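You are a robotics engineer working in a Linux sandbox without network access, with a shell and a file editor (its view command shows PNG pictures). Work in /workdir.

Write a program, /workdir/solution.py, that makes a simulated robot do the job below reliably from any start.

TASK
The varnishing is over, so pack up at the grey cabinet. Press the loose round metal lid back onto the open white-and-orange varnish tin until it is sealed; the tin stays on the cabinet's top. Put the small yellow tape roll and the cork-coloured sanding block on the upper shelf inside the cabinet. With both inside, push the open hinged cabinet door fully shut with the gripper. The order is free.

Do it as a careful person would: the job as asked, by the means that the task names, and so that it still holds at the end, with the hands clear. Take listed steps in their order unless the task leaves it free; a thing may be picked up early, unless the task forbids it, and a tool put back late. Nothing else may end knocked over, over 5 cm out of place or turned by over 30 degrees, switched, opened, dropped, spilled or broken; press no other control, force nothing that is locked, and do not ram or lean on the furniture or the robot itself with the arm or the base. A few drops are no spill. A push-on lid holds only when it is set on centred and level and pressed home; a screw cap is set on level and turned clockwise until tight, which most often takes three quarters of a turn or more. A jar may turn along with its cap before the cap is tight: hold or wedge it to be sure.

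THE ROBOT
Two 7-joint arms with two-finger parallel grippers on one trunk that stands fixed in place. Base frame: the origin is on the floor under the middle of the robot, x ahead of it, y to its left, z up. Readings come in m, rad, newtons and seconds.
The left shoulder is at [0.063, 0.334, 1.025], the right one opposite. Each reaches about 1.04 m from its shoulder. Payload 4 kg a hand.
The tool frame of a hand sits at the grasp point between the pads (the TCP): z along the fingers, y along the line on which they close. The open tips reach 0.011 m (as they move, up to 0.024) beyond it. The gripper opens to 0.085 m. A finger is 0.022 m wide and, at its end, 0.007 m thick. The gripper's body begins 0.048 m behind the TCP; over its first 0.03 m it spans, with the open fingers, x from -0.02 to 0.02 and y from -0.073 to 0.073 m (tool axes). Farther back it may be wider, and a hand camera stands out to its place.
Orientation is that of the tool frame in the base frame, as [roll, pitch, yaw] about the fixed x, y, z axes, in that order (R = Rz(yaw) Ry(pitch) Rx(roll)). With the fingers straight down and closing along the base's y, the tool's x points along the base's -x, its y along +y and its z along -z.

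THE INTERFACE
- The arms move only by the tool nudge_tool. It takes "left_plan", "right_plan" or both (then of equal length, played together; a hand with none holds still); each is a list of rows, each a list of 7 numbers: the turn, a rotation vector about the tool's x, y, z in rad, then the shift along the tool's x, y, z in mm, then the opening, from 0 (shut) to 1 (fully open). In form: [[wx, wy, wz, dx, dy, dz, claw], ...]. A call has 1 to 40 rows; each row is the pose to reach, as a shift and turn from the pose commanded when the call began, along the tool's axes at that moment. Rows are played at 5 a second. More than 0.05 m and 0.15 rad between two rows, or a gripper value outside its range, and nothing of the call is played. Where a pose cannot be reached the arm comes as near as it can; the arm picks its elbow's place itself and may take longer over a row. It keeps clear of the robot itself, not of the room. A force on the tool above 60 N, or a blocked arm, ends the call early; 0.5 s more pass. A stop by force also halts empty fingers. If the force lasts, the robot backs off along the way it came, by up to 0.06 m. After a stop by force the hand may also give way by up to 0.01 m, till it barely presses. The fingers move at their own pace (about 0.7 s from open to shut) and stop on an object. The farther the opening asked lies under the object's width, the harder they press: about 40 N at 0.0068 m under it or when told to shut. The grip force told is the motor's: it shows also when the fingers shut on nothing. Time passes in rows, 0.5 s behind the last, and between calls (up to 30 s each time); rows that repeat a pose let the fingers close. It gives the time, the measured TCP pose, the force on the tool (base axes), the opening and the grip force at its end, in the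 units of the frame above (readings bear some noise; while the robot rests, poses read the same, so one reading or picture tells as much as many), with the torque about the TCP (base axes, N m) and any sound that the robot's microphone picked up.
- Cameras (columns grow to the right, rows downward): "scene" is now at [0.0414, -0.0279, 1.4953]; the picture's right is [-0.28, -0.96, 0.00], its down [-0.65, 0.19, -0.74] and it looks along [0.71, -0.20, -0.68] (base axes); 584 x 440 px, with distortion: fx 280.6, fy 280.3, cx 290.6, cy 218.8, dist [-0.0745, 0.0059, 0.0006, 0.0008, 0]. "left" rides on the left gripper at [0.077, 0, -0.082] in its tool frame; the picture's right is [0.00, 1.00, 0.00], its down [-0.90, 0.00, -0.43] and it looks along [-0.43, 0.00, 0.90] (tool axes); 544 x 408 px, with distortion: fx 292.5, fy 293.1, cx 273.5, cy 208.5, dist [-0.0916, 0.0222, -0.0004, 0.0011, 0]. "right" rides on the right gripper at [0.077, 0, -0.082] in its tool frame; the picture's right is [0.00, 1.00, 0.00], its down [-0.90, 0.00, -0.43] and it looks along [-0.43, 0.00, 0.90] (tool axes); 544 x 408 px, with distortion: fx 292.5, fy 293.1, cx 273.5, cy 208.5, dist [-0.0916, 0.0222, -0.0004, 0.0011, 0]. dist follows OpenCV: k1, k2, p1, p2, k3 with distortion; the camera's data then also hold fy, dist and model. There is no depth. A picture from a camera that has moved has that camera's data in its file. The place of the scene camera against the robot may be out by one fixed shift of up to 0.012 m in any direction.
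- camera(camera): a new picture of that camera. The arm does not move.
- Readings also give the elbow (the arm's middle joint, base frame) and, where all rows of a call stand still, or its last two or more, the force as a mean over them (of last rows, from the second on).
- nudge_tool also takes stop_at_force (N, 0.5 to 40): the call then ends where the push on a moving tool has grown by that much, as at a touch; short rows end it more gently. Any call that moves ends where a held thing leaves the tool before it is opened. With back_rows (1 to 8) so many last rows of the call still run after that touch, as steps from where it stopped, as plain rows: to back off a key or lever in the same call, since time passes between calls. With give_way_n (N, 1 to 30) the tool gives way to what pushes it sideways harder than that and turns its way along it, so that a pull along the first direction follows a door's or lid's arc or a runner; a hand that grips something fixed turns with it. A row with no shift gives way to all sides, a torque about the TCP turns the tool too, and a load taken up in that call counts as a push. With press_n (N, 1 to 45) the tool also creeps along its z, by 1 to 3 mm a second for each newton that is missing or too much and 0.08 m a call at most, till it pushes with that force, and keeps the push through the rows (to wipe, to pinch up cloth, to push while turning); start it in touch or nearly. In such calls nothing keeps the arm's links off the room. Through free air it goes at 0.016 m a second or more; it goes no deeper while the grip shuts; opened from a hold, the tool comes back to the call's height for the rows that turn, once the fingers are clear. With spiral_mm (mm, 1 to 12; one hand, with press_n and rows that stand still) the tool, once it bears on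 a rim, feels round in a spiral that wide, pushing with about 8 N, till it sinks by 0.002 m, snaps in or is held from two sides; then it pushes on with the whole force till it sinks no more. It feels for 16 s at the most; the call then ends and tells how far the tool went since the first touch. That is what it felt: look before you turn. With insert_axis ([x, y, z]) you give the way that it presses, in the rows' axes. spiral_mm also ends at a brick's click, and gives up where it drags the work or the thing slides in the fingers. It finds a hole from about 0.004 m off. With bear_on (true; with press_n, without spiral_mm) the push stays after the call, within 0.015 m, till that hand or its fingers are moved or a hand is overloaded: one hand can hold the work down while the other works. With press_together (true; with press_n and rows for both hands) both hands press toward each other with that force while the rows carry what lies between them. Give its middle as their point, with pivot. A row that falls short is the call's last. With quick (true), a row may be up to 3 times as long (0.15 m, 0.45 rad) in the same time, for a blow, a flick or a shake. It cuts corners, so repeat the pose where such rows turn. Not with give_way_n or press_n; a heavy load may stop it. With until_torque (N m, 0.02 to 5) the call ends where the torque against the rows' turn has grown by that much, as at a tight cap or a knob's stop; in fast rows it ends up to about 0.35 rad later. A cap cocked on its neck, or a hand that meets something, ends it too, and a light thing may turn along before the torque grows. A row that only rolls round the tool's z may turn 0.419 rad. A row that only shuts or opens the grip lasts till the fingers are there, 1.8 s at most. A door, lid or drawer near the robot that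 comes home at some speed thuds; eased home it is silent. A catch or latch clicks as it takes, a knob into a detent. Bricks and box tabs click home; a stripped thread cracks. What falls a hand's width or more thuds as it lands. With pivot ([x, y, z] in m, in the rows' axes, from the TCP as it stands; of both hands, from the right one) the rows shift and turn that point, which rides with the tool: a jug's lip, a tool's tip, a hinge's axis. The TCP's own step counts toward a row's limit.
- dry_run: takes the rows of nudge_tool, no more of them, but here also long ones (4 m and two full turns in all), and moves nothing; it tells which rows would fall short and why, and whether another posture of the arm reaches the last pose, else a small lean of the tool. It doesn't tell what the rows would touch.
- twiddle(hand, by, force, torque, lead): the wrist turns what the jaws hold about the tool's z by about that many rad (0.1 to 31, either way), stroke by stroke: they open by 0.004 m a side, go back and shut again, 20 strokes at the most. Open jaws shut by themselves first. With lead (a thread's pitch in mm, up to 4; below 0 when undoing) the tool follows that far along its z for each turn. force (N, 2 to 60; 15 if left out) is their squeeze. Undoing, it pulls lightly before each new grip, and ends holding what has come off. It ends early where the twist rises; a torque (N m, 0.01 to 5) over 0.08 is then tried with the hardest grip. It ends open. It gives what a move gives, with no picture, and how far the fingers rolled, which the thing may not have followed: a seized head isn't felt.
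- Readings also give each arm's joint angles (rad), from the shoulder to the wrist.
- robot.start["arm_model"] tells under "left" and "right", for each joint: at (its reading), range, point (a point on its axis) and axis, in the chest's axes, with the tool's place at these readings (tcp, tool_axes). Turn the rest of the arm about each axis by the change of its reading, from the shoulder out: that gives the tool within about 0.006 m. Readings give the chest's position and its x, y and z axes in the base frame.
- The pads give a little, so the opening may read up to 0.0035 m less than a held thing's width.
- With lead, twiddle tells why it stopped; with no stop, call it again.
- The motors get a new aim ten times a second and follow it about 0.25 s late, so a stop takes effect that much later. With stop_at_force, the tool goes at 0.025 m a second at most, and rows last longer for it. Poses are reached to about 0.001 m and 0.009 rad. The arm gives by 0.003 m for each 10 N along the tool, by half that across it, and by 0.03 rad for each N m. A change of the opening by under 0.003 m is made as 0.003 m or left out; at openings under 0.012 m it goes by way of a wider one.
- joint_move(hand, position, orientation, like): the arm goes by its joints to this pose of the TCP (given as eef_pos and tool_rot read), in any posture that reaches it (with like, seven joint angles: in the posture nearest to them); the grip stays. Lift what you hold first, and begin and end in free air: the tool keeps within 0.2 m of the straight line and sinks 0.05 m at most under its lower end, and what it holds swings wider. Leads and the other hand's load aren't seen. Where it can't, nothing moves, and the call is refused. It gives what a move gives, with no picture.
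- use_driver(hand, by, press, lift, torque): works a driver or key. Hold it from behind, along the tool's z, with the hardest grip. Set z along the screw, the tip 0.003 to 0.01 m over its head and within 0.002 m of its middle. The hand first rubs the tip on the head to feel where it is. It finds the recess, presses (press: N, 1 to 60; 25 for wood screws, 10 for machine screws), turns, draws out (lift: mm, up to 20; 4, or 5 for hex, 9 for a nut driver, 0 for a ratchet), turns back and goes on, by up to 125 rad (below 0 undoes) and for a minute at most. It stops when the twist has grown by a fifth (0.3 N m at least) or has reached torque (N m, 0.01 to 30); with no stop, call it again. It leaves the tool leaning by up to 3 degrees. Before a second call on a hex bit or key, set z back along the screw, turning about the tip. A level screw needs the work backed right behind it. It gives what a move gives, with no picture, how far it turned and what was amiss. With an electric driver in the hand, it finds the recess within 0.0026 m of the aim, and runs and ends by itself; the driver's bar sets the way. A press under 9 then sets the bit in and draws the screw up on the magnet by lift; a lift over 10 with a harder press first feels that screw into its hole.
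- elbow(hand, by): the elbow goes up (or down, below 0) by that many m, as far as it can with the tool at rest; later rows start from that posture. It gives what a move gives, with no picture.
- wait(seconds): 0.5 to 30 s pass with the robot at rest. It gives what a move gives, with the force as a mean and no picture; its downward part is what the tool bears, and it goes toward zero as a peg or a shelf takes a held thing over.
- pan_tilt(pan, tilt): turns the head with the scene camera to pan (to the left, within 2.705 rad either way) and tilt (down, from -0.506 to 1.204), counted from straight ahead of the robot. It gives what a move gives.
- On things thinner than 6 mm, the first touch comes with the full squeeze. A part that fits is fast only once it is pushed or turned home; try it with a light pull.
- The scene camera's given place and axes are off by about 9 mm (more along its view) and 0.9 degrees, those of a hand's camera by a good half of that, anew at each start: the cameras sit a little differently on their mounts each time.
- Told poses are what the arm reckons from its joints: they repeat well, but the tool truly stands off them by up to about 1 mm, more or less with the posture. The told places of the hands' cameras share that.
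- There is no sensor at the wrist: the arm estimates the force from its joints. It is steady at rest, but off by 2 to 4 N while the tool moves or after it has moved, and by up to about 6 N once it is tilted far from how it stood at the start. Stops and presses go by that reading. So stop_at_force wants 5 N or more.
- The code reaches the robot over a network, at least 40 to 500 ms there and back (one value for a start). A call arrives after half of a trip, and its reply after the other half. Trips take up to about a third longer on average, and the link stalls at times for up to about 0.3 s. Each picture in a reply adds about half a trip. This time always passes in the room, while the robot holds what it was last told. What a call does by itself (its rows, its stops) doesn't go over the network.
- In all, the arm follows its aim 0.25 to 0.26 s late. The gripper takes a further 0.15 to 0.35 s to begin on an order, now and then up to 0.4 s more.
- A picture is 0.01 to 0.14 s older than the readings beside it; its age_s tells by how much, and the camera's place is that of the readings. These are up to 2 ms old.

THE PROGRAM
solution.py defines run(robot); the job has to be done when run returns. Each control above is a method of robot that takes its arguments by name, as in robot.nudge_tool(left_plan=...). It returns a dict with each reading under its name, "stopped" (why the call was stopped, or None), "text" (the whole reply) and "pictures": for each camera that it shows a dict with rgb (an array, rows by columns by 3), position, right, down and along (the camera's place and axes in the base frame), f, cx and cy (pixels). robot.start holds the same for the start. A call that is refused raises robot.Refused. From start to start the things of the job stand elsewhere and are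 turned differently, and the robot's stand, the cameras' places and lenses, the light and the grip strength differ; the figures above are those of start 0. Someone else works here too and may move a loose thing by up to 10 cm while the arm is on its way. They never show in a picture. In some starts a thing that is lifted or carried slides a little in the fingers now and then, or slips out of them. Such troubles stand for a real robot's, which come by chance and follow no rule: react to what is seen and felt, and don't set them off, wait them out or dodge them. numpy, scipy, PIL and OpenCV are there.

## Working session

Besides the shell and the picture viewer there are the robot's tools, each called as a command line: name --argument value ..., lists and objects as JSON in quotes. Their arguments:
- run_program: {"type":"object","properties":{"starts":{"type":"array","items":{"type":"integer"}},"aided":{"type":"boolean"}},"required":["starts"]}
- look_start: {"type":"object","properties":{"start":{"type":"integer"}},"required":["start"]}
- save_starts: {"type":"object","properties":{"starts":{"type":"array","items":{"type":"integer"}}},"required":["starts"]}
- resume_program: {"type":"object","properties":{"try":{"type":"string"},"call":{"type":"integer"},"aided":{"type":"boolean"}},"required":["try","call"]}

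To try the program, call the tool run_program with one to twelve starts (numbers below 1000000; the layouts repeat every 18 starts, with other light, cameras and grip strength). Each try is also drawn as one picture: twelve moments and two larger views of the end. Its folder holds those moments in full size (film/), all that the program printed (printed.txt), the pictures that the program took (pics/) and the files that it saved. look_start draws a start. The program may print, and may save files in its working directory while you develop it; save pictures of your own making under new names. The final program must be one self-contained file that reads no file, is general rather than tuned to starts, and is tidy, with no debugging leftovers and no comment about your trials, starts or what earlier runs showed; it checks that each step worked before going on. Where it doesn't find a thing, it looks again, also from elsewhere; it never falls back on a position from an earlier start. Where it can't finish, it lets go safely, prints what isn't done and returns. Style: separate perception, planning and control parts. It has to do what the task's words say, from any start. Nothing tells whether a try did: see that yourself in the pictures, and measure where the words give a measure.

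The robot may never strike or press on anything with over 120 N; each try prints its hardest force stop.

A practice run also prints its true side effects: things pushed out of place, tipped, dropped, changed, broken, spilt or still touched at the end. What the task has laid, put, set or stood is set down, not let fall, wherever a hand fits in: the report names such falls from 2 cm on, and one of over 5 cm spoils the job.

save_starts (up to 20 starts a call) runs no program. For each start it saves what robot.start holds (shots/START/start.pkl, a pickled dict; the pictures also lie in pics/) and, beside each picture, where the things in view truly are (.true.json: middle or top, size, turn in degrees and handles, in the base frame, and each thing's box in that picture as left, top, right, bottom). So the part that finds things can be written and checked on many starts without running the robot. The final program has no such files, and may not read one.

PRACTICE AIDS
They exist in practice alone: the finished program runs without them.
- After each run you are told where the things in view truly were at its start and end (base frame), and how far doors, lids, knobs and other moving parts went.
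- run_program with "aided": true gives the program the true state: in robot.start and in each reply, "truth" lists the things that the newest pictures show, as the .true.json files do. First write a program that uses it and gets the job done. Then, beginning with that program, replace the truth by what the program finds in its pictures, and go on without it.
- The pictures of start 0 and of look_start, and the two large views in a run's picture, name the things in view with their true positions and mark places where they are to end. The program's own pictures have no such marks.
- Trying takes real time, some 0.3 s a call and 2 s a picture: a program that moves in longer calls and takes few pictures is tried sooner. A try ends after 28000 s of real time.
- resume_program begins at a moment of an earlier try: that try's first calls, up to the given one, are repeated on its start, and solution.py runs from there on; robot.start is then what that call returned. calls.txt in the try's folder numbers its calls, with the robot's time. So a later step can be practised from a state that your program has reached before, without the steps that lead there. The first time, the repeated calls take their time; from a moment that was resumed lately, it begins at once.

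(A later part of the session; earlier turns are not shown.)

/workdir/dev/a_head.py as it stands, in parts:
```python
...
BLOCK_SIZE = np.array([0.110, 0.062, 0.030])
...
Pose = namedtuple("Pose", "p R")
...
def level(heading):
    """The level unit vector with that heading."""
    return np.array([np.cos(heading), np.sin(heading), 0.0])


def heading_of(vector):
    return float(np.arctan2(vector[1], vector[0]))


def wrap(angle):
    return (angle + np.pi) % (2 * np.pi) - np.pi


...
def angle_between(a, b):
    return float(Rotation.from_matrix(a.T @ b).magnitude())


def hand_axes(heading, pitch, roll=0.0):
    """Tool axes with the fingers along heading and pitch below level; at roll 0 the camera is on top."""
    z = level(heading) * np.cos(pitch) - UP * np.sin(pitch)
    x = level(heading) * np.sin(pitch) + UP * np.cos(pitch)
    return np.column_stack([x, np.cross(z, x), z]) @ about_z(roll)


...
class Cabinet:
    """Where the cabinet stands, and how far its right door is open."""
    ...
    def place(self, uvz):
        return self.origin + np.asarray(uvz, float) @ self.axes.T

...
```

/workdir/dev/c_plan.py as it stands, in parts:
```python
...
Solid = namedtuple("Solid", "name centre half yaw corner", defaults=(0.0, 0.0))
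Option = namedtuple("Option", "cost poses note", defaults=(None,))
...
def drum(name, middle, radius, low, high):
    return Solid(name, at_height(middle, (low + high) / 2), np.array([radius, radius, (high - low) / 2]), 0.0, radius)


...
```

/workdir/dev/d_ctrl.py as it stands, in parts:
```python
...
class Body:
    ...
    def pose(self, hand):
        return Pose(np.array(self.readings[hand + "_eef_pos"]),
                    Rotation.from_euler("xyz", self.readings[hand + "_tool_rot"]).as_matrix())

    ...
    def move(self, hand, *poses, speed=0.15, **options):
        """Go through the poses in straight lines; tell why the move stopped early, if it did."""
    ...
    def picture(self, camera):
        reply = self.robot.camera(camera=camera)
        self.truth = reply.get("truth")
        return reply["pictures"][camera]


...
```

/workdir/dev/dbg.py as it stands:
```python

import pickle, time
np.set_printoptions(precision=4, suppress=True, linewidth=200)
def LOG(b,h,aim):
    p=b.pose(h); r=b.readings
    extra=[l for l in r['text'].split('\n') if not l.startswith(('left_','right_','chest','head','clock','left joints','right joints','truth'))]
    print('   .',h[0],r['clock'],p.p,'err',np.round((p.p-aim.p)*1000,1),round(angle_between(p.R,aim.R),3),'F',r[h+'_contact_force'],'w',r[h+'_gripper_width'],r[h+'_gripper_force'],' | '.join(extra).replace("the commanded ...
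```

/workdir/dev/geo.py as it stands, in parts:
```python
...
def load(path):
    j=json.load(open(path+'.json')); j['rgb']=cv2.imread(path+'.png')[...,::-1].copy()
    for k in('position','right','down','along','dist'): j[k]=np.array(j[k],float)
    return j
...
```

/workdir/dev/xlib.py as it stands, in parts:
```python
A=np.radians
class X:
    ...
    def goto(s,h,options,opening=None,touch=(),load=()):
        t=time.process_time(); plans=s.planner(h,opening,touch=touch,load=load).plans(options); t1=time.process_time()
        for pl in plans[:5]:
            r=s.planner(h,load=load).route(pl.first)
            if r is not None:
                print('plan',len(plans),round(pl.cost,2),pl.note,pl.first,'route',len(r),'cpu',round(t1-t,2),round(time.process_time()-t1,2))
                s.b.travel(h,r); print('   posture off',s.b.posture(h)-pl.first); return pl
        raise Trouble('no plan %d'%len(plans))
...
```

resume_program --try "runs/007_start2" --call 48 --aided true

```text
start 2: the program ran to its end; ended at 99 s after 14 calls; force stops 0; side effects: none; picture: runs/009_start2/film.png
truly, at the start (base frame, m): wood varnish tin middle [0.653, 0.077, 0.958], turned 8.0 degrees; insulating tape middle [0.57, 0.219, 0.909], turned 132.0 degrees; top grey cabinet shelf top [0.626, 0.272, 0.482], turned -45.0 degrees; sanding block middle [0.398, 0.34, 0.915], turned -43.0 degrees; right grey cabinet door middle [0.598, -0.28, 0.47], turned to 100.0 degrees (shut 0.0, open 105.0); lid middle [0.44, 0.211, 0.902], turned -45.0 degrees; dustpan middle [0.539, 0.479, 0.932], turned -45.0 degrees
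truly, at the end (base frame, m): wood varnish tin middle [0.653, 0.077, 0.958], turned 8.0 degrees; insulating tape middle [0.57, 0.219, 0.909], turned 132.0 degrees; sanding block middle [0.398, 0.34, 0.915], turned -43.0 degrees; right grey cabinet door middle [0.598, -0.28, 0.47], turned to 100.0 degrees (shut 0.0, open 105.0); lid middle [0.653, 0.077, 1.019], turned -70.0 degrees; ear defenders middle [0.8, 0.204, 0.941], turned 35.0 degrees; dustpan middle [0.539, 0.479, 0.932], turned -45.0 degrees
truly, parts that move: right grey cabinet door turns from 0 (shut) to 105 (open) degrees: 100 at the start, 100 to 100 on the way, 100 at the end
   . r 70.0 [0.5644 0.0535 1.0741] err [ 0.2  0.1 -0.4] 0.003 F [-0.5, 0.9, 1.7] w 0.0 25.3 
   . r 71.3 [0.5644 0.0536 1.0741] err [ 0.2  0.2 -0.4] 0.003 F [-0.5, 1.0, 1.8] w 0.0 24.8 
plan 30 1.59 70 [ 0.4218  0.9033 -0.8073  0.5143  0.6951  1.5029 -0.1823] route 1 cpu 0.04 0.01
   . r 78.9 [0.6549 0.0784 1.0863] err [ 0.2  0.2 -0.5] 0.004 F [-0.2, 0.2, -0.8] w 0.0 24.8 
   posture off [-0.0048  0.0097 -0.0447 -0.0033  0.0419  0.0081 -0.0057]
   . r 80.8 [0.6546 0.0782 1.0475] err [-0.1 -0.  -0.3] 0.004 F [-0.1, -0.3, 2.2] w 0.0 25.3 
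   . r 84.0 [0.6541 0.0783 1.0467] err [-0.6  0.1 -1.1] 0.012 F [-0.7, -1.3, 14.8] w 0.0 21.1 
press 15 []
   . r 87.1 [0.6537 0.0788 1.0472] err [-1.   0.6 -0.6] 0.021 F [-2.7, -1.5, 25.3] w 0.0 20.5 heard: snap
press 25 []
   . r 90.3 [0.6535 0.0787 1.0469] err [-1.2  0.5 -0.9] 0.03 F [-4.6, -3.0, 34.8] w 0.0 20.8 
press 35 []
   . r 93.9 [0.6539 0.0786 1.0475] err [-0.8  0.4 -0.3] 0.04 F [-1.7, 0.7, 3.8] w 0.0 20.7 stops so far: 1 | stopped in row 12 (right hand): the arm was blocked; the commanded pose is now the measured one
press 45 []
TRUTH lid [0.653, 0.077, 1.019] tilt 0 [1.018, 1.021] -70.0 {}
TRUTH wood varnish tin [0.653, 0.077, 0.958] tilt 0 [0.9, 1.017] 8.0 {}
   . r 96.4 [0.6541 0.0791 1.1058] err [ 0.2  0.5 -1.7] 0.002 F [-0.4, 0.3, 1.3] w 0.0 24.6 stops so far: 1
TRUTH lid [0.653, 0.077, 1.019] tilt 0 [1.018, 1.021] -70.0 {}
TRUTH wood varnish tin [0.653, 0.077, 0.958] tilt 0 [0.9, 1.017] 8.0 {}
   . r 98.9 [0.6542 0.0789 1.1058] err [ 0.3  0.3 -1.7] 0.002 F [-0.7, 0.2, 1.4] w 0.06 0.1 stops so far: 1
```

```bash
cd /workdir/dev; cat >> xlib.py <<'E'
def from_truth(robot,extra=()):
    th={t['name']:t for t in list(robot.start['truth'])+list(extra)}
    d=th['right grey cabinet door']; p=np.array(d['pivot']); c=np.array(d['centre'])
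    a=np.round(np.degrees(wrap(heading_of(c-p)-np.arctan2(-0.022,-0.173)))/15)*15
    cab=Cabinet(*(p+0.349*level(A(a+90)))[:2],A(a),A(100))
    return cab,th
def solids_of(cab,th):
    return [drum('tin',th['wood varnish tin']['centre'],0.053,0.9,1.017),Solid('block',np.array(th['sanding block']['centre']),BLOCK_SIZE/2,A(th['sanding block']['yaw'])),Solid('back',cab.place([0.33,0,0.94]),np.array([0.11,0.36,0.045]),cab.yaw)]
def pointing(target,heading,pitch,dist,roll=0):
    R=hand_axes(heading,pitch,roll); return Pose(np.array(target)-R[:,2]*dist,R)
E
cat > e5.py <<'E'
def run(robot):
    cab,th=from_truth(robot)
    x=X(robot,cab,solids_of(cab,th)); b=x.b; h='right'; data={}
    def snap(n,cam='right'): data[n]=(b.picture(cam),b.truth); pickle.dump(data,open('data.pkl','wb'))
    x.goto('left',[Option(0,[Pose(np.array([0.12,0.52,1.22]),hand_axes(A(d),A(90)))]) for d in range(0,360,30)])
    snap('scene0','scene'); cab,th=from_truth(robot,b.truth)
    lid=np.array(th['lid']['centre'])
    def look(t,dist,pitch):
        H=heading_of(np.array(t)-b.arms[h].shoulder)
        return x.goto(h,[Option(abs(d)/30+abs(p-pitch)/10,[pointing(t,H+A(d),A(p),dist)],(d,p)) for d in(-30,-15,0,15,30) for p in range(20,81,10)])
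    H=heading_of(lid-b.arms[h].shoulder)
    pl=x.goto(h,[Option(abs(d)/30+abs(p-55)/10,[pointing(lid,H+A(d),A(p),0.24),pointing(lid,H+A(d),A(p),0.12),pointing(lid,H+A(d),A(p),0.12,A(90)),pointing(lid,H+A(d),A(p),0.12,A(-80)),pointing(lid,H+A(d),A(p),0.24,A(-80))],(d,p)) for d in(-30,-15,0,15,30) for p in range(35,76,10)])
    snap('cal0')
    for k in (1,2,3,4): b.move(h,pl.poses[k]); snap('cal%d'%k)
    for n,k,d in(('tape','insulating tape',0.17),('block','sanding block',0.17),('tin','wood varnish tin',0.12)):
        t=np.array(th[k]['centre']); t[2]=th[k]['foot_top_z'][1]
        look(t,d,55); snap(n)
    look(cab.place([0,-0.2,0.85]),0.3,30); snap('front')
    look(cab.place([0.08,-0.17,0.5]),0.22,40); snap('shelf')
    look(cab.place([-0.15,-0.36,0.87]),0.2,60); snap('door')
E
cat a_head.py c_plan.py d_ctrl.py dbg.py xlib.py e5.py > ../solution.py
```

```text
(no output)
```

run_program --starts '[0,7,13,15,10,6,3,17]' --aided true

```text
start 0: the program ran to its end; ended at 59 s after 29 calls; force stops 0; side effects: none; picture: runs/010_start0/film.png
truly, at the start (base frame, m): wood varnish tin middle [0.726, -0.083, 0.958], turned -153.0 degrees; insulating tape middle [0.921, -0.055, 0.909], turned 48.0 degrees; top grey cabinet shelf top [0.885, 0.0, 0.482], turned -90.0 degrees; sanding block middle [0.725, 0.286, 0.915], turned -143.0 degrees; right grey cabinet door middle [0.475, -0.371, 0.47], turned to 100.0 degrees (shut 0.0, open 105.0); lid middle [0.71, 0.041, 0.902], turned -90.0 degrees
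truly, at the end (base frame, m): wood varnish tin middle [0.726, -0.083, 0.958], turned -153.0 degrees; insulating tape middle [0.921, -0.055, 0.909], turned 48.0 degrees; top grey cabinet shelf top [0.885, 0.0, 0.482], turned -90.0 degrees; sanding block middle [0.725, 0.286, 0.915], turned -143.0 degrees; right grey cabinet door middle [0.475, -0.371, 0.47], turned to 100.0 degrees (shut 0.0, open 105.0)
truly, parts that move: right grey cabinet door turns from 0 (shut) to 105 (open) degrees: 100 at the start, 100 to 100 on the way, 100 at the end; left grey cabinet door turns from 0 (shut) to 105 (open) degrees: 0 at the start, 0 to 0 on the way, 0 at the end
02 F [0.1, 0.5, 1.1] w 0.0852 0.0 
   . r 13.8 [ 0.591  -0.0273  1.0982] err [ 0.3  0.3 -0.4] 0.003 F [0.5, 0.9, 3.5] w 0.0852 0.1 
   posture off [-0.0372 -0.0101 -0.0588 -0.0016  0.0358 -0.0112 -0.0248]
   . r 15.5 [0.6503 0.0072 1.0007] err [-0.   0.5  0.4] 0.005 F [1.7, -0.2, 2.8] w 0.0852 0.1 
   . r 19.1 [0.6506 0.0064 1.0006] err [ 0.3 -0.3  0.3] 0.004 F [1.8, -0.6, 2.8] w 0.0852 0.1 
   . r 25.2 [0.6506 0.0064 1.0011] err [ 0.3 -0.3  0.8] 0.004 F [1.7, -1.0, 2.4] w 0.0852 0.0 
   . r 27.0 [ 0.5909 -0.028   1.098 ] err [ 0.2 -0.4 -0.6] 0.004 F [1.4, -0.1, 1.2] w 0.0852 0.1 
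plan 91 0.96 (0, 50) [ 0.59    0.7945  0.6745  0.9973 -0.7072  0.8187  0.383 ] route 1 cpu 0.04 0.01
   . r 31.3 [ 0.8174 -0.0883  1.0493] err [0.4 0.3 0.1] 0.005 F [1.3, -0.8, 1.7] w 0.0852 0.0 
   posture off [ 0.002  -0.0005  0.0045  0.0047 -0.0088 -0.0037  0.006 ]
plan 184 0.64 (0, 50) [ 1.0063  0.7893  0.6378  0.9551 -0.6528  0.8411  0.3388] route 1 cpu 0.08 0.0
   . r 33.4 [0.6444 0.2119 1.0604] err [-0.5  0.3  0.2] 0.006 F [1.5, 1.3, 2.7] w 0.0852 0.1 
   posture off [-0.0113 -0.0053 -0.0388 -0.0041  0.0508 -0.0071 -0.0268]
plan 227 0.63 (0, 60) [ 0.7833  0.5057  0.7753  1.1928 -0.5065  1.0715  0.3256] route 1 cpu 0.09 0.0
   . r 35.4 [ 0.6705 -0.1047  1.1213] err [ 0.7 -0.6  0.4] 0.002 F [-0.7, 0.6, 4.0] w 0.0852 0.1 
   posture off [-0.0273 -0.0097 -0.0523 -0.0008  0.0315 -0.0105 -0.0166]
plan 142 2.14 (-30, 30) [ 0.4532  0.646  -1.1792  2.2457 -1.7389 -1.7473  0.4544] route 1 cpu 0.08 0.01
   . r 41.0 [0.5888 0.0991 0.9909] err [0.2 0.  0.5] 0.001 F [0.8, 1.0, 3.1] w 0.0852 0.0 
   . r 44.6 [ 0.4162 -0.0909  0.9801] err [ 0.1 -0.1  0. ] 0.004 F [1.5, 0.7, 2.6] w 0.0852 0.1 
   . r 45.9 [ 0.3993 -0.1237  1.0003] err [-0.5 -0.4  0.3] 0.007 F [0.6, 0.7, 3.0] w 0.0852 0.0 
   posture off [ 0.0008 -0.014   0.0082  0.0043 -0.0011  0.0193  0.0026]
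plan 79 0.7 (0, 40) [-0.0262  1.3665 -0.2828  2.2247 -0.0247 -1.2892  0.3507] route 1 cpu 0.05 0.01
   . r 51.7 [ 0.564  -0.2104  0.6413] err [-0.3 -0.2 -0.1] 0.002 F [0.1, 1.2, 2.9] w 0.0852 0.1 
   posture off [ 0.0092  0.0005  0.0108  0.0023  0.0007 -0.0078 -0.0117]
plan 104 0.72 (0, 60) [-0.5377 -0.2644 -0.3238  2.2101 -0.25    0.6755  0.2998] route 2 cpu 0.07 0.06
   . r 56.3 [ 0.5425 -0.2343  0.953 ] err [ 0.3 -0.3  0.2] 0.003 F [1.7, -0.3, 0.9] w 0.0852 0.0 
   . r 59.1 [ 0.398  -0.3546  1.0432] err [-0.2 -0.4 -0. ] 0.003 F [1.4, -0.4, 1.1] w 0.0852 0.1 
   posture off [-0.0273 -0.0026 -0.0162 -0.0001 -0.017   0.0035  0.0192]

start 7: the program ran to its end; ended at 62 s after 27 calls; force stops 0; side effects: none; picture: runs/010_start7/film.png
truly, at the start (base frame, m): wood varnish tin middle [0.655, 0.098, 0.958], turned 43.0 degrees; insulating tape middle [0.735, 0.34, 0.909], turned 50.0 degrees; top grey cabinet shelf top [0.626, 0.272, 0.482], turned -45.0 degrees; sanding block middle [0.402, 0.296, 0.915], turned 31.0 degrees; right grey cabinet door middle [0.598, -0.28, 0.47], turned to 100.0 degrees (shut 0.0, open 105.0); lid middle [0.463, 0.188, 0.902], turned -45.0 degrees; dustpan middle [0.562, 0.456, 0.932], turned -45.0 degrees
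truly, at the end (base frame, m): wood varnish tin middle [0.655, 0.098, 0.958], turned 43.0 degrees; insulating tape middle [0.735, 0.34, 0.909], turned 50.0 degrees; top grey cabinet shelf top [0.626, 0.272, 0.482], turned -45.0 degrees; sanding block middle [0.402, 0.296, 0.915], turned 31.0 degrees; right grey cabinet door middle [0.598, -0.28, 0.47], turned to 100.0 degrees (shut 0.0, open 105.0)
truly, parts that move: right grey cabinet door turns from 0 (shut) to 105 (open) degrees: 100 at the start, 100 to 100 on the way, 100 at the end; left grey cabinet door turns from 0 (shut) to 105 (open) degrees: 0 at the start, 0 to 0 on the way, 0 at the end
te 1 cpu 0.77 0.01
   . r 12.5 [0.3794 0.0788 1.0988] err [0.  0.1 0.2] 0.005 F [-1.8, -2.0, 0.8] w 0.0853 0.0 
   posture off [ 0.0164 -0.0017  0.0152  0.0016  0.0027 -0.0035 -0.0059]
   . r 14.5 [0.4215 0.1335 0.9997] err [ 0.3  0.2 -0.6] 0.004 F [-1.1, -0.6, 0.0] w 0.0853 0.0 
   . r 18.6 [0.4211 0.133  0.9999] err [-0.1 -0.3 -0.4] 0.003 F [0.5, -1.1, -1.0] w 0.0853 0.1 
   . r 25.1 [0.4215 0.1332 1.0002] err [ 0.3 -0.1 -0.1] 0.002 F [-0.6, -1.0, 1.3] w 0.0853 0.1 
   . r 27.2 [0.3785 0.0781 1.0986] err [-0.9 -0.6  0. ] 0.002 F [-1.1, 1.9, -1.7] w 0.0853 0.1 
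plan 113 1.05 (0, 50) [ 0.7157  0.9067 -0.204   0.6743  0.2065  0.874  -0.072 ] route 1 cpu 0.07 0.01
   . r 32.4 [0.6577 0.2628 1.0497] err [-0.2  0.2  0.5] 0.004 F [-1.7, -0.6, -1.1] w 0.0853 0.1 
   posture off [ 0.0073 -0.0007  0.022  -0.0063 -0.0215  0.004   0.011 ]
plan 185 0.75 (0, 60) [ 0.879   0.4259 -0.29    1.3682  0.1821  0.8439 -0.12  ] route 1 cpu 0.14 0.01
   . r 35.8 [0.3614 0.2211 1.0772] err [-0.4 -0.  -0. ] 0.005 F [-2.4, 1.1, -0.4] w 0.0853 0.1 
   posture off [ 0.004  -0.0039  0.006   0.0058 -0.0001 -0.0059 -0.006 ]
plan 247 0.64 (0, 50) [ 0.5072  0.3744 -0.1615  1.4297  0.1035  0.645  -0.0654] route 1 cpu 0.12 0.01
   . r 38.4 [0.5928 0.0525 1.1086] err [ 0.1  0.  -0.3] 0.004 F [-0.6, -1.1, 0.6] w 0.0853 0.0 
   posture off [ 0.0008  0.0006  0.0025 -0.0007 -0.0095 -0.001   0.0064]
plan 211 1.83 (30, 30) [-0.2094  0.3603  0.4168  2.2397  1.8297 -1.283  -0.5873] route 2 cpu 0.11 0.05
   . r 43.0 [ 0.6894 -0.2019  1.0438] err [-0.5 -0.3 -0.2] 0.007 F [-1.3, 0.7, 1.6] w 0.0853 0.2 
   . r 46.2 [ 0.466  -0.2596  0.9998] err [ 0.  -0.2 -0.2] 0.005 F [-3.4, -0.1, 2.5] w 0.0853 0.2 
   posture off [-0.0436 -0.0023 -0.0538  0.0013  0.0013  0.018  -0.0027]
plan 103 0.72 (0, 40) [ 0.482   1.3323 -0.0855  2.2374  0.0071 -1.2962  0.1123] route 1 cpu 0.06 0.01
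   . r 52.3 [ 0.5221 -0.0441  0.6852] err [-0.4  0.  -0.1] 0.005 F [-1.9, 1.1, 0.7] w 0.0853 0.0 
   . r 53.7 [ 0.4942 -0.0512  0.6409] err [ 0.1  0.2 -0.5] 0.002 F [-0.3, -2.0, 2.6] w 0.0853 0.1 
   posture off [-0.      0.0007 -0.0005  0.0006 -0.0001 -0.0028 -0.0003]
plan 225 0.68 (0, 60) [ 0.0896  0.0311 -0.0349  1.9808 -0.0151  0.6063  0.0293] route 2 cpu 0.09 0.05
   . r 58.1 [ 0.5648 -0.1358  0.8255] err [ 0.  -0.4  0.1] 0.004 F [-3.1, 2.2, -1.3] w 0.0853 0.1 
   . r 61.5 [ 0.5077 -0.2704  1.0439] err [-0.  -0.2  0.7] 0.003 F [-0.3, 0.6, 0.0] w 0.0853 0.0 
   posture off [-0.0146 -0.0011 -0.0101  0.0002 -0.0079  0.0007  0.0107]

start 13: the program ran to its end; ended at 65 s after 28 calls; force stops 0; side effects: none; picture: runs/010_start13/film.png
truly, at the start (base frame, m): wood varnish tin middle [0.728, -0.038, 0.958], turned 6.0 degrees; insulating tape middle [0.772, 0.225, 0.909], turned 95.0 degrees; top grey cabinet shelf top [0.626, 0.202, 0.482], turned -45.0 degrees; sanding block middle [0.316, 0.271, 0.915], turned 10.0 degrees; right grey cabinet door middle [0.598, -0.351, 0.47], turned to 100.0 degrees (shut 0.0, open 105.0); lid middle [0.514, 0.104, 0.902], turned -45.0 degrees; dustpan middle [0.611, 0.371, 0.932], turned -45.0 degrees
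truly, at the end (base frame, m): wood varnish tin middle [0.728, -0.038, 0.958], turned 6.0 degrees; insulating tape middle [0.772, 0.225, 0.909], turned 95.0 degrees; top grey cabinet shelf top [0.626, 0.202, 0.482], turned -45.0 degrees; sanding block middle [0.316, 0.271, 0.915], turned 10.0 degrees; right grey cabinet door middle [0.598, -0.351, 0.47], turned to 100.0 degrees (shut 0.0, open 105.0)
truly, parts that move: right grey cabinet door turns from 0 (shut) to 105 (open) degrees: 100 at the start, 100 to 100 on the way, 100 at the end; left grey cabinet door turns from 0 (shut) to 105 (open) degrees: 0 at the start, 0 to 0 on the way, 0 at the end
.0018 -0.0272]
plan 83 0.91 (0, 55) [ 0.0833  0.0624 -0.7048  1.8242  0.0718  0.6596 -0.0493] route 1 cpu 0.84 0.01
   . r 16.7 [0.4152 0.0084 1.0985] err [ 0.2  0.  -0.1] 0.005 F [3.2, -3.8, 0.4] w 0.0853 0.0 
   posture off [ 0.1017 -0.0084  0.1098  0.0048 -0.0208 -0.0056  0.0233]
   . r 18.7 [0.4642 0.0563 0.9998] err [-0.3  0.1 -0.5] 0.005 F [1.5, -1.5, -0.1] w 0.0853 0.1 
   . r 22.5 [0.4647 0.0564 1.0002] err [ 0.2  0.2 -0.1] 0.002 F [2.7, -1.1, -1.2] w 0.0853 0.0 
   . r 28.8 [0.4647 0.0565 1.0004] err [0.2 0.3 0.1] 0.005 F [2.0, -0.9, -0.9] w 0.0853 0.1 
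   . r 30.6 [0.415  0.0084 1.0983] err [ 0.   0.  -0.3] 0.006 F [2.5, -1.4, -0.7] w 0.0853 0.0 
plan 143 1.05 (0, 50) [ 0.5714  0.7523 -0.1989  0.9812  0.2068  0.7238 -0.1078] route 1 cpu 0.05 0.01
   . r 35.2 [0.686  0.1575 1.0494] err [-0.1  0.   0.2] 0.005 F [1.9, -2.2, -0.6] w 0.0853 0.1 
   posture off [-0.0064  0.0017 -0.0121 -0.0042  0.0112  0.0042 -0.0002]
plan 175 0.73 (0, 60) [ 0.8447  0.2988 -0.4294  1.5676  0.2129  0.7844 -0.1657] route 1 cpu 0.12 0.01
   . r 37.8 [0.2825 0.1923 1.0775] err [-0.3 -0.4  0.3] 0.007 F [1.5, -1.8, -1.0] w 0.0853 0.0 
   posture off [ 0.0193 -0.0078  0.0224  0.0084 -0.0039 -0.0094 -0.0023]
plan 281 0.71 (0, 50) [ 0.262   0.3685 -0.2102  1.4423  0.1393  0.6425 -0.0942] route 1 cpu 0.08 0.0
   . r 41.2 [ 0.6568 -0.0684  1.1095] err [-0.7  0.9  0.6] 0.004 F [2.5, -2.3, -0.6] w 0.0853 0.0 
   posture off [ 0.016  -0.0015  0.0202 -0.0003 -0.0153  0.0015  0.0142]
plan 231 1.93 (30, 30) [-1.6129  0.753  -1.3173  2.2479 -0.6458  0.5132  1.9445] route 1 cpu 0.1 0.01
   . r 47.9 [ 0.4789 -0.2946  0.9642] err [-0.1  0.5  0.1] 0.002 F [2.6, -2.0, -3.8] w 0.0853 0.1 
   . r 49.7 [ 0.4422 -0.3142  1.0001] err [-0.5  0.5  0.1] 0.003 F [2.5, -1.6, -2.0] w 0.0853 0.0 
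   posture off [-0.0051  0.02   -0.0217  0.0021  0.0368 -0.0162 -0.0385]
plan 112 1.22 (0, 40) [ 0.0857  1.4729 -0.4073  2.3229 -0.0055 -1.4451  0.5357] route 1 cpu 0.07 0.01
   . r 56.4 [ 0.486  -0.1087  0.6409] err [-0.1  0.1 -0.5] 0.003 F [3.4, -3.8, -0.4] w 0.0853 0.0 
   posture off [ 0.0003 -0.0019  0.0023 -0.0019  0.0025  0.0071 -0.0017]
plan 235 0.75 (0, 60) [-0.1989  0.0239 -0.1956  1.9886 -0.0096  0.606   0.0265] route 2 cpu 0.09 0.05
   . r 60.8 [ 0.5663 -0.1874  0.8097] err [ 0.6 -0.3  0.1] 0.005 F [1.5, -1.3, -2.6] w 0.0853 0.1 
   . r 64.3 [ 0.5067 -0.3279  1.0435] err [-0.   0.5  0.3] 0.006 F [2.0, -1.5, -0.6] w 0.0853 0.0 
   posture off [ 0.0379 -0.0009  0.0436 -0.0006 -0.0144  0.001   0.0155]

start 15: the program ran to its end; ended at 59 s after 25 calls; force stops 0; side effects: none; picture: runs/010_start15/film.png
truly, at the start (base frame, m): wood varnish tin middle [0.926, -0.004, 0.958], turned -140.0 degrees; insulating tape middle [0.637, 0.244, 0.909], turned 178.0 degrees; sanding block middle [0.499, 0.341, 0.915], turned 25.0 degrees; right grey cabinet door middle [0.739, -0.28, 0.47], turned to 100.0 degrees (shut 0.0, open 105.0); lid middle [0.664, 0.128, 0.902], turned -45.0 degrees
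truly, at the end (base frame, m): wood varnish tin middle [0.926, -0.004, 0.958], turned -140.0 degrees; insulating tape middle [0.637, 0.244, 0.909], turned 178.0 degrees; top grey cabinet shelf top [0.767, 0.272, 0.482], turned -45.0 degrees; sanding block middle [0.499, 0.341, 0.915], turned 25.0 degrees; right grey cabinet door middle [0.739, -0.28, 0.47], turned to 100.0 degrees (shut 0.0, open 105.0); lid middle [0.664, 0.128, 0.902], turned -45.0 degrees
truly, parts that move: right grey cabinet door turns from 0 (shut) to 105 (open) degrees: 100 at the start, 100 to 100 on the way, 100 at the end; left grey cabinet door turns from 0 (shut) to 105 (open) degrees: 0 at the start, 0 to 0 on the way, 0 at the end
0.2 -0.1] 0.005 F [-0.6, -1.5, 0.0] w 0.0853 0.1 
   posture off [ 0.0354 -0.007   0.0143 -0.0012  0.0114  0.0056 -0.0142]
plan 85 0.85 (0, 55) [ 0.8447  0.3321  0.2889  1.4742 -0.1842  0.7425  0.1516] route 1 cpu 0.75 0.01
   . r 14.9 [0.5545 0.044  1.0986] err [-0.3 -0.2  0. ] 0.005 F [0.5, -0.6, 0.4] w 0.0853 0.0 
   posture off [ 0.0033 -0.0001  0.0061  0.0028 -0.0078 -0.0005  0.0104]
   . r 17.0 [0.6099 0.0859 1.0004] err [ 0.5 -0.2  0.1] 0.005 F [0.1, 0.5, 1.7] w 0.0853 0.0 
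   . r 21.1 [0.609  0.0859 1.0001] err [-0.4 -0.2 -0.2] 0.003 F [2.3, -0.2, -1.2] w 0.0853 0.0 
   . r 27.7 [0.6099 0.0855 0.9998] err [ 0.5 -0.6 -0.5] 0.004 F [3.0, 0.2, 0.4] w 0.0853 0.0 
   . r 30.0 [0.5543 0.0437 1.0986] err [-0.5 -0.5  0. ] 0.003 F [2.0, -0.7, -0.1] w 0.0853 0.1 
plan 213 0.93 (0, 50) [ 0.8625  0.5187  0.1407  1.3906 -0.1629  0.5421  0.1315] route 1 cpu 0.12 0.01
   . r 35.0 [0.5599 0.1672 1.0497] err [-0.   0.6  0.5] 0.006 F [1.9, -0.4, -0.4] w 0.0853 0.0 
   posture off [ 0.0115  0.0033  0.0183 -0.0086 -0.0121  0.0129  0.0085]
plan 194 0.57 (0, 50) [ 1.0601  0.4822  0.1186  1.4138 -0.1299  0.5526  0.1065] route 1 cpu 0.09 0.0
   . r 36.8 [0.4392 0.249  1.0601] err [-0.3 -0.3 -0.1] 0.007 F [1.4, 0.6, -1.0] w 0.0853 0.0 
   posture off [ 0.0009 -0.0022 -0.0056  0.0082  0.0179 -0.0116 -0.0195]
plan 169 1.23 (0, 50) [ 0.4002  0.9626  0.2708  0.3491 -0.2724  1.1433  0.0639] route 1 cpu 0.11 0.01
   . r 41.0 [ 0.8538 -0.032   1.1093] err [-0.2 -0.4  0.4] 0.005 F [0.9, -0.3, -0.1] w 0.0853 0.2 
   posture off [-0.0072 -0.0096 -0.0618  0.0229  0.0614 -0.0193 -0.0059]
plan 235 1.72 (15, 30) [-1.0339  0.6601 -1.278   2.3202  0.1702 -0.2654  0.6172] route 1 cpu 0.11 0.01
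   . r 45.8 [ 0.7199 -0.2412  0.9499] err [-0.2  0.3  0. ] 0.006 F [1.5, -1.1, 0.0] w 0.0853 0.1 
   . r 48.4 [ 0.5379 -0.199   1.0002] err [0.  0.1 0.2] 0.003 F [1.6, 0.1, 0.1] w 0.0853 0.1 
   posture off [ 0.0039 -0.0071  0.007   0.0048  0.0168 -0.0086 -0.0222]
plan 149 0.48 (0, 40) [ 0.073   1.383  -0.5461  1.8676 -0.1702 -0.9168  0.6966] route 1 cpu 0.07 0.01
   . r 52.5 [ 0.6268 -0.0377  0.6412] err [-0.  -0.4 -0.2] 0.005 F [2.1, -0.4, 0.4] w 0.0853 0.1 
   posture off [-0.019   0.015  -0.0319  0.0004 -0.0128 -0.0132  0.0434]
plan 323 0.63 (0, 60) [-0.0473  0.3569 -0.2058  1.5743  0.121   0.6956 -0.084 ] route 1 cpu 0.12 0.01
   . r 58.6 [ 0.6481 -0.2672  1.0431] err [-0.3  0.1 -0.1] 0.004 F [1.7, -0.1, 0.2] w 0.0853 0.1 
   posture off [ 0.0263 -0.0059  0.0398  0.0067 -0.032  -0.0066  0.025 ]

start 10: the program crashed; ended at 5 s after 3 calls; force stops 0; side effects: none; picture: runs/010_start10/film.png
truly, at the start (base frame, m): wood varnish tin middle [0.858, -0.091, 0.958], turned -96.0 degrees; insulating tape middle [0.907, 0.078, 0.909], turned -116.0 degrees; top grey cabinet shelf top [0.985, 0.0, 0.482], turned -90.0 degrees; sanding block middle [0.817, 0.278, 0.915], turned 150.0 degrees; right grey cabinet door middle [0.575, -0.371, 0.47], turned to 100.0 degrees (shut 0.0, open 105.0)
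truly, at the end (base frame, m): wood varnish tin middle [0.858, -0.091, 0.958], turned -96.0 degrees; insulating tape middle [0.907, 0.078, 0.909], turned -116.0 degrees; top grey cabinet shelf top [0.985, 0.0, 0.482], turned -90.0 degrees; sanding block middle [0.817, 0.278, 0.915], turned 150.0 degrees; right grey cabinet door middle [0.575, -0.371, 0.47], turned to 100.0 degrees (shut 0.0, open 105.0)
truly, parts that move: right grey cabinet door turns from 0 (shut) to 105 (open) degrees: 100 at the start, 100 to 100 on the way, 100 at the end
plan 44 1.03 None [-0.931  -0.2549  0.2132  1.5069  0.0561  1.8836  2.7256] route 1 cpu 0.06 0.01
   . l 4.0 [0.1385 0.5203 1.2188] err [-0.2  0.1  0. ] 0.005 F [-1.3, 1.3, 1.1] w 0.0853 0.0 
   . l 5.0 [0.1193 0.5202 1.22  ] err [-0.7  0.2  0. ] 0.003 F [-0.3, 0.8, 0.6] w 0.0853 0.1 
   posture off [ 0.037  -0.0021  0.0258 -0.0009  0.0049  0.0034 -0.0096]
Traceback (most recent call last):
  File "solution.py", line 543, in run
    lid=np.array(th['lid']['centre'])
                 ~~^^^^^^^
KeyError: 'lid'

start 6: the program ran to its end; ended at 72 s after 29 calls; force stops 0; side effects: none; picture: runs/010_start6/film.png
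truly, at the start (base frame, m): wood varnish tin middle [0.781, -0.01, 0.958], turned -7.0 degrees; insulating tape middle [0.803, 0.153, 0.909], turned 176.0 degrees; top grey cabinet shelf top [0.885, 0.0, 0.482], turned -90.0 degrees; sanding block middle [0.768, 0.325, 0.915], turned 34.0 degrees; right grey cabinet door middle [0.475, -0.371, 0.47], turned to 100.0 degrees (shut 0.0, open 105.0); lid middle [0.71, 0.129, 0.902], turned -90.0 degrees
truly, at the end (base frame, m): wood varnish tin middle [0.781, -0.01, 0.958], turned -7.0 degrees; insulating tape middle [0.803, 0.153, 0.909], turned 176.0 degrees; top grey cabinet shelf top [0.885, 0.0, 0.482], turned -90.0 degrees; sanding block middle [0.768, 0.325, 0.915], turned 34.0 degrees; right grey cabinet door middle [0.475, -0.371, 0.47], turned to 100.0 degrees (shut 0.0, open 105.0)
truly, parts that move: right grey cabinet door turns from 0 (shut) to 105 (open) degrees: 100 at the start, 100 to 100 on the way, 100 at the end; left grey cabinet door turns from 0 (shut) to 105 (open) degrees: 0 at the start, 0 to 0 on the way, 0 at the end
 0.1, 0.6] w 0.0852 0.1 
   . r 20.5 [0.5977 0.0494 1.0998] err [-0.2  0.3  1.2] 0.002 F [-0.7, -0.9, -0.3] w 0.0852 0.1 
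   posture off [ 0.0095  0.0312 -0.0448 -0.0023  0.0431 -0.0401  0.0001]
   . r 22.1 [0.654  0.0895 1.0002] err [ 0.   0.4 -0.1] 0.004 F [0.7, -0.8, -0.5] w 0.0852 0.0 
   . r 26.0 [0.6541 0.0893 1.0022] err [0.1 0.2 1.9] 0.001 F [-0.4, -1.1, 0.7] w 0.0852 0.1 
   . r 33.0 [0.654  0.0893 0.9999] err [ 0.   0.2 -0.4] 0.003 F [-0.5, 1.1, -0.4] w 0.0852 0.1 
   . r 34.7 [0.5969 0.0487 1.0985] err [-1.  -0.4 -0.1] 0.005 F [-0.1, -0.9, -0.7] w 0.0852 0.1 
plan 158 1.02 (0, 50) [-2.1069 -1.1816 -1.3571  1.0469 -1.7464  1.3796  0.6421] route 1 cpu 0.06 0.01
   . r 40.2 [0.7119 0.0933 1.0489] err [ 0.3  0.2 -0.3] 0.005 F [-0.7, 0.1, 0.0] w 0.0852 0.0 
   posture off [ 0.0019  0.0126 -0.0249 -0.0029  0.0274 -0.0186 -0.0031]
plan 179 0.69 (0, 50) [-2.1834 -1.1852 -1.4133  0.4996 -1.7326  1.3178  0.3154] route 1 cpu 0.07 0.01
   . r 42.7 [0.6878 0.2512 1.0595] err [-0.2  0.7 -0.7] 0.001 F [-0.1, -0.1, 0.8] w 0.0852 0.1 
   posture off [ 0.0004  0.0032 -0.0227 -0.0026  0.0206 -0.0068  0.0006]
plan 230 0.64 (0, 60) [-2.363  -1.0246 -1.3638  0.7651 -1.5595  1.6285  0.4639] route 1 cpu 0.09 0.01
   . r 44.8 [ 0.7254 -0.0361  1.1212] err [-0.9 -1.5  0.3] 0.005 F [-0.5, -0.8, 0.8] w 0.0852 0.0 
   posture off [ 0.005   0.0106 -0.0272  0.0149  0.0255 -0.0155  0.0111]
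plan 134 2.4 (-30, 30) [ 0.4514  0.6482 -1.1854  2.2483 -1.7388 -1.7513  0.4522] route 3 cpu 0.1 0.53
   . r 47.8 [ 0.6565 -0.0658  1.3983] err [-0.2  0.2  0.3] 0.004 F [1.3, 1.8, 0.6] w 0.0852 0.0 
   . r 52.5 [ 0.597  -0.054   1.3273] err [ 0.1 -0.1  0.1] 0.006 F [0.5, -0.2, 1.3] w 0.0852 0.0 
   . r 57.9 [ 0.3994 -0.124   0.9999] err [-0.2 -0.3 -0.1] 0.003 F [-0.6, -0.6, 1.2] w 0.0852 0.0 
   posture off [ 0.0046 -0.0142  0.0164  0.0027 -0.0012  0.0213  0.0048]
plan 79 0.7 (0, 40) [-0.0202  1.3643 -0.2743  2.2257 -0.021  -1.2891  0.3414] route 1 cpu 0.05 0.01
   . r 63.9 [ 0.5647 -0.2107  0.641 ] err [ 0.3 -0.3 -0.4] 0.003 F [0.5, 0.0, 0.7] w 0.0852 0.0 
   posture off [ 0.0112 -0.0013  0.0143 -0.0007  0.005  -0.0029 -0.0204]
plan 105 0.71 (0, 60) [-0.5336 -0.2646 -0.3201  2.2112 -0.2498  0.6751  0.3012] route 2 cpu 0.06 0.06
   . r 68.7 [ 0.5426 -0.2346  0.9531] err [0.2 0.1 0.1] 0.005 F [0.0, -0.2, -0.6] w 0.0852 0.1 
   . r 71.6 [ 0.3978 -0.3543  1.0426] err [-0.4  0.1 -0.6] 0.002 F [1.3, -0.9, 0.7] w 0.0852 0.0 
   posture off [ 0.0046 -0.0004  0.0081  0.0038 -0.0052 -0.0051  0.0098]

start 3: the program ran to its end; ended at 65 s after 28 calls; force stops 0; side effects: none; picture: runs/010_start3/film.png
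truly, at the start (base frame, m): wood varnish tin middle [0.73, -0.431, 0.958], turned -126.0 degrees; insulating tape middle [0.929, -0.306, 0.909], turned 1.0 degrees; top grey cabinet shelf top [0.835, -0.35, 0.482], turned -90.0 degrees; sanding block middle [0.682, -0.083, 0.915], turned -172.0 degrees; right grey cabinet door middle [0.425, -0.721, 0.47], turned to 100.0 degrees (shut 0.0, open 105.0); lid middle [0.66, -0.201, 0.902], turned -90.0 degrees
truly, at the end (base frame, m): wood varnish tin middle [0.73, -0.431, 0.958], turned -126.0 degrees; insulating tape middle [0.929, -0.306, 0.909], turned 1.0 degrees; top grey cabinet shelf top [0.835, -0.35, 0.482], turned -90.0 degrees; sanding block middle [0.682, -0.083, 0.915], turned -172.0 degrees; right grey cabinet door middle [0.425, -0.721, 0.47], turned to 100.0 degrees (shut 0.0, open 105.0)
truly, parts that move: right grey cabinet door turns from 0 (shut) to 105 (open) degrees: 100 at the start, 100 to 100 on the way, 100 at the end; left grey cabinet door turns from 0 (shut) to 105 (open) degrees: 0 at the start, 0 to 0 on the way, 0 at the end
 15.0 [ 0.5255 -0.2313  1.0982] err [-0.2 -0.2 -0.4] 0.004 F [-0.9, -0.6, 0.9] w 0.0853 0.0 
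   posture off [-0.0144  0.0144  0.001   0.0047 -0.0143 -0.0167  0.0092]
   . r 17.4 [ 0.5921 -0.2154  1.0003] err [-0.7  0.7  0. ] 0.003 F [0.1, -0.6, -1.0] w 0.0853 0.1 
   . r 21.8 [ 0.5925 -0.2155  0.9999] err [-0.3  0.6 -0.4] 0.004 F [-0.9, -0.6, 0.6] w 0.0853 0.0 
   . r 28.7 [ 0.5932 -0.2163  1.0005] err [ 0.4 -0.2  0.2] 0.004 F [-0.3, -0.7, -1.1] w 0.0853 0.1 
   . r 30.9 [ 0.5251 -0.2308  1.0983] err [-0.6  0.3 -0.3] 0.004 F [0.4, -0.4, -1.5] w 0.0853 0.0 
plan 158 0.96 (0, 50) [ 2.6929 -0.8045  2.1902  1.1767  0.9628  0.8156 -0.5249] route 1 cpu 0.1 0.01
   . r 35.8 [ 0.8193 -0.3095  1.0489] err [-0.5  0.2 -0.3] 0.005 F [-1.4, 1.0, 0.5] w 0.0853 0.1 
   posture off [-0.0159 -0.0175 -0.0482 -0.0017  0.0412  0.0244 -0.0111]
plan 282 0.66 (0, 60) [ 2.6968 -0.5371  1.8962  1.5552  0.7819  0.958  -0.5539] route 1 cpu 0.14 0.0
   . r 38.6 [ 0.6032 -0.1148  1.0775] err [-0.   0.2  0.3] 0.002 F [0.2, -0.6, -0.5] w 0.0853 0.1 
   posture off [-0.0058 -0.0089 -0.0182 -0.0022  0.0141  0.012  -0.0081]
plan 314 0.65 (0, 60) [ 2.2862 -0.5648  1.9593  1.3262  0.7393  1.1    -0.4535] route 1 cpu 0.13 0.01
   . r 41.5 [ 0.6711 -0.4244  1.1212] err [ 0.5 -1.9  0.3] 0.004 F [1.0, 0.0, 0.0] w 0.0853 0.0 
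   posture off [-0.0072 -0.0142 -0.0233 -0.0072  0.0197  0.017  -0.0055]
plan 250 1.91 (30, 30) [ 0.8162 -1.5186  1.094   2.2994  1.0862  0.8412  0.1263] route 1 cpu 0.12 0.01
   . r 46.5 [ 0.3844 -0.5855  0.9797] err [-0.1 -0.5  0.3] 0.003 F [0.7, 0.7, -0.1] w 0.0853 0.0 
   . r 48.1 [ 0.3412 -0.5874  1.0005] err [ 0.3 -0.   0.5] 0.002 F [-0.3, -0.5, -1.0] w 0.0853 0.1 
   posture off [-0.0102  0.0196  0.02   -0.0004 -0.0182 -0.0262  0.0187]
plan 135 1.36 (15, 40) [ 1.9772 -1.4386  2.7124  2.2572  0.4321 -0.9852  0.8416] route 1 cpu 0.06 0.01
   . r 54.1 [ 0.5404 -0.4683  0.7144] err [ 0.2 -0.3  0. ] 0.003 F [-1.7, 0.3, 0.6] w 0.0853 0.1 
   . r 56.1 [ 0.5091 -0.515   0.6411] err [-0.4  0.2 -0.3] 0.006 F [-2.0, -0.1, 0.2] w 0.0853 0.1 
   posture off [-0.0382 -0.0174 -0.0404 -0.0002 -0.0201  0.0292  0.0554]
plan 238 0.65 (0, 60) [ 1.5663  0.0147  2.4331  2.0232 -0.1011  0.6102  0.1646] route 2 cpu 0.11 0.12
   . r 60.2 [ 0.3253 -0.5215  0.6995] err [-0.1 -0.1  0.3] 0.003 F [0.4, -0.2, 0.8] w 0.0853 0.1 
   . r 63.8 [ 0.3756 -0.6406  1.0438] err [-0.4 -0.   0.6] 0.005 F [-0.8, -0.5, -0.1] w 0.0853 0.0 
   posture off [-0.1243  0.0063 -0.1241 -0.0002 -0.0019  0.0058 -0.0036]

start 17: the program ran to its end; ended at 46 s after 25 calls; force stops 0; side effects: none; picture: runs/010_start17/film.png
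truly, at the start (base frame, m): wood varnish tin middle [0.653, 0.214, 0.958], turned -164.0 degrees; insulating tape middle [0.625, 0.505, 0.909], turned 173.0 degrees; top grey cabinet shelf top [0.626, 0.414, 0.482], turned -45.0 degrees; sanding block middle [0.276, 0.495, 0.915], turned -39.0 degrees; right grey cabinet door middle [0.598, -0.139, 0.47], turned to 100.0 degrees (shut 0.0, open 105.0); lid middle [0.397, 0.395, 0.902], turned -45.0 degrees; dustpan middle [0.496, 0.664, 0.932], turned -45.0 degrees
truly, at the end (base frame, m): wood varnish tin middle [0.653, 0.214, 0.958], turned -164.0 degrees; insulating tape middle [0.625, 0.505, 0.909], turned 173.0 degrees; top grey cabinet shelf top [0.626, 0.414, 0.482], turned -45.0 degrees; sanding block middle [0.276, 0.495, 0.915], turned -39.0 degrees; right grey cabinet door middle [0.598, -0.139, 0.47], turned to 100.0 degrees (shut 0.0, open 105.0); lid middle [0.397, 0.395, 0.902], turned -45.0 degrees
truly, parts that move: right grey cabinet door turns from 0 (shut) to 105 (open) degrees: 100 at the start, 100 to 100 on the way, 100 at the end; left grey cabinet door turns from 0 (shut) to 105 (open) degrees: 0 at the start, 0 to 0 on the way, 0 at the end
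-0.2 -0.2] 0.002 F [-0.3, 0.3, 1.0] w 0.0853 0.0 
   posture off [-0.0049 -0.001  -0.0037  0.0008  0.0007  0.0001  0.0005]
plan 63 0.87 (0, 55) [ 0.9129  0.4553 -0.3507  1.3101  0.2454  0.797  -0.1578] route 1 cpu 0.58 0.01
   . r 10.3 [0.3395 0.2696 1.0984] err [-0.3 -0.2 -0.2] 0.006 F [0.0, -3.1, 2.3] w 0.0853 0.0 
   posture off [ 0.0021  0.0007 -0.0023  0.0009  0.0046  0.001   0.0008]
   . r 11.8 [0.3679 0.3332 1.0005] err [-0.5  0.8  0.2] 0.005 F [-0.7, -2.3, 1.8] w 0.0853 0.2 
   . r 15.4 [0.3681 0.3322 1.0001] err [-0.3 -0.2 -0.2] 0.004 F [-1.3, -1.6, 3.9] w 0.0853 0.1 
   . r 21.4 [0.3683 0.332  1.0004] err [-0.1 -0.4  0.1] 0.002 F [-0.9, -3.5, 0.9] w 0.0853 0.0 
   . r 23.0 [0.3401 0.2693 1.0984] err [ 0.3 -0.5 -0.2] 0.003 F [-1.1, -1.1, 0.8] w 0.0853 0.0 
plan 101 1.96 (0, 40) [ 0.8929  0.9208 -0.2157  0.8384  0.2867  0.528  -0.1451] route 1 cpu 0.05 0.01
   . r 27.3 [0.5531 0.3966 1.0281] err [ 0.5 -0.2 -0.2] 0.002 F [-1.9, -2.2, 2.6] w 0.0853 0.0 
   posture off [-0.0059  0.0022 -0.0143 -0.0044  0.0103  0.003  -0.0019]
plan 119 0.65 (0, 50) [ 1.1462  0.6278 -0.3084  1.1954  0.3108  0.6544 -0.1927] route 1 cpu 0.09 0.0
   . r 29.3 [0.2484 0.3887 1.0602] err [-0.5 -0.4 -0. ] 0.005 F [-0.2, -2.2, 2.1] w 0.0853 0.0 
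   posture off [ 0.0058 -0.0028  0.0084  0.0016 -0.0038 -0.0014  0.0047]
plan 221 0.69 (0, 50) [ 0.6192  0.5542 -0.2177  1.1498  0.1806  0.7534 -0.1017] route 1 cpu 0.12 0.01
   . r 31.8 [0.5967 0.1608 1.1092] err [ 0.2 -0.7  0.3] 0.006 F [-2.3, -0.9, 1.6] w 0.0853 0.0 
   posture off [ 0.0008 -0.0022  0.0087  0.0052 -0.0166 -0.0084  0.0157]
plan 194 1.93 (0, 40) [ 1.0455 -0.0458  0.3777  2.318   0.3528 -0.0065 -0.3286] route 1 cpu 0.12 0.01
   . r 35.7 [ 0.4217 -0.0416  1.0428] err [-0.  -0.5 -0. ] 0.004 F [-1.5, -2.8, 1.3] w 0.0853 0.1 
   posture off [-0.1105  0.0038 -0.1087 -0.002   0.0002 -0.0005 -0.0034]
plan 88 0.5 (0, 40) [ 0.7998  1.2636  0.1067  1.9984  0.0482 -0.9921 -0.1252] route 1 cpu 0.09 0.01
   . r 39.9 [0.5095 0.0686 0.6411] err [-0.4 -0.6 -0.3] 0.002 F [-1.7, -2.5, 2.7] w 0.0853 0.0 
   posture off [-0.0158  0.0004 -0.0197  0.0016 -0.0062  0.0011  0.0262]
plan 215 0.57 (0, 60) [ 0.4622  0.1102  0.1091  1.8937 -0.0433  0.6154  0.055 ] route 2 cpu 0.1 0.05
   . r 42.7 [0.5617 0.0519 0.8342] err [-0.1 -0.6  0.2] 0.004 F [-0.8, -3.4, 1.6] w 0.0853 0.0 
   . r 46.2 [ 0.5139 -0.153   1.0431] err [-0.1 -0.8 -0.1] 0.002 F [-2.7, -0.5, 0.8] w 0.0853 0.1 
   posture off [-0.0612 -0.0002 -0.0621  0.0003  0.0053 -0.0014 -0.001 ]
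```

```bash
cd /workdir/dev; cat > dbg.py <<'E'

import pickle, time
np.set_printoptions(precision=4, suppress=True, linewidth=200)
_LOGF=[]
def DBG(*a):
    if not _LOGF: _LOGF.append(open('log.txt','w'))
    print(*a,file=_LOGF[0],flush=True)
def LOG(b,h,aim):
    p=b.pose(h); r=b.readings
    extra=[l for l in r['text'].split('\n') if not l.startswith(('left_','right_','chest','head','clock','left joints','right joints','truth','stops so far'))]
    DBG('   .',h[0],r['clock'],p.p,'err',np.round((p.p-aim.p)*1000,1),round(angle_between(p.R,aim.R),3),'F',r[h+'_contact_force'],'w',r[h+'_gripper_width'],r[h+'_gripper_force'],' | '.join(extra).replace("the commanded pose now lies on the row's line, as far along as the tool got",'').replace('the force on the tool changed by as much as was asked','force')[:300])
E
sed -i 's/print(/DBG(/g' xlib.py
python3 - <<'E'
import pickle,numpy as np,cv2
d=pickle.load(open('../runs/010_start7/data.pkl','rb')); print(d.keys())
ims=[cv2.resize(d[k][0]['rgb'],(408,306),interpolation=cv2.INTER_AREA) for k in d]
m=np.vstack([np.hstack(ims[i:i+4]) for i in(0,4,8)]); cv2.imwrite('/tmp/m.png',m[...,::-1])
E
```

```text
dict_keys(['scene0', 'cal0', 'cal1', 'cal2', 'cal3', 'cal4', 'tape', 'block', 'tin', 'front', 'shelf', 'door'])
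```

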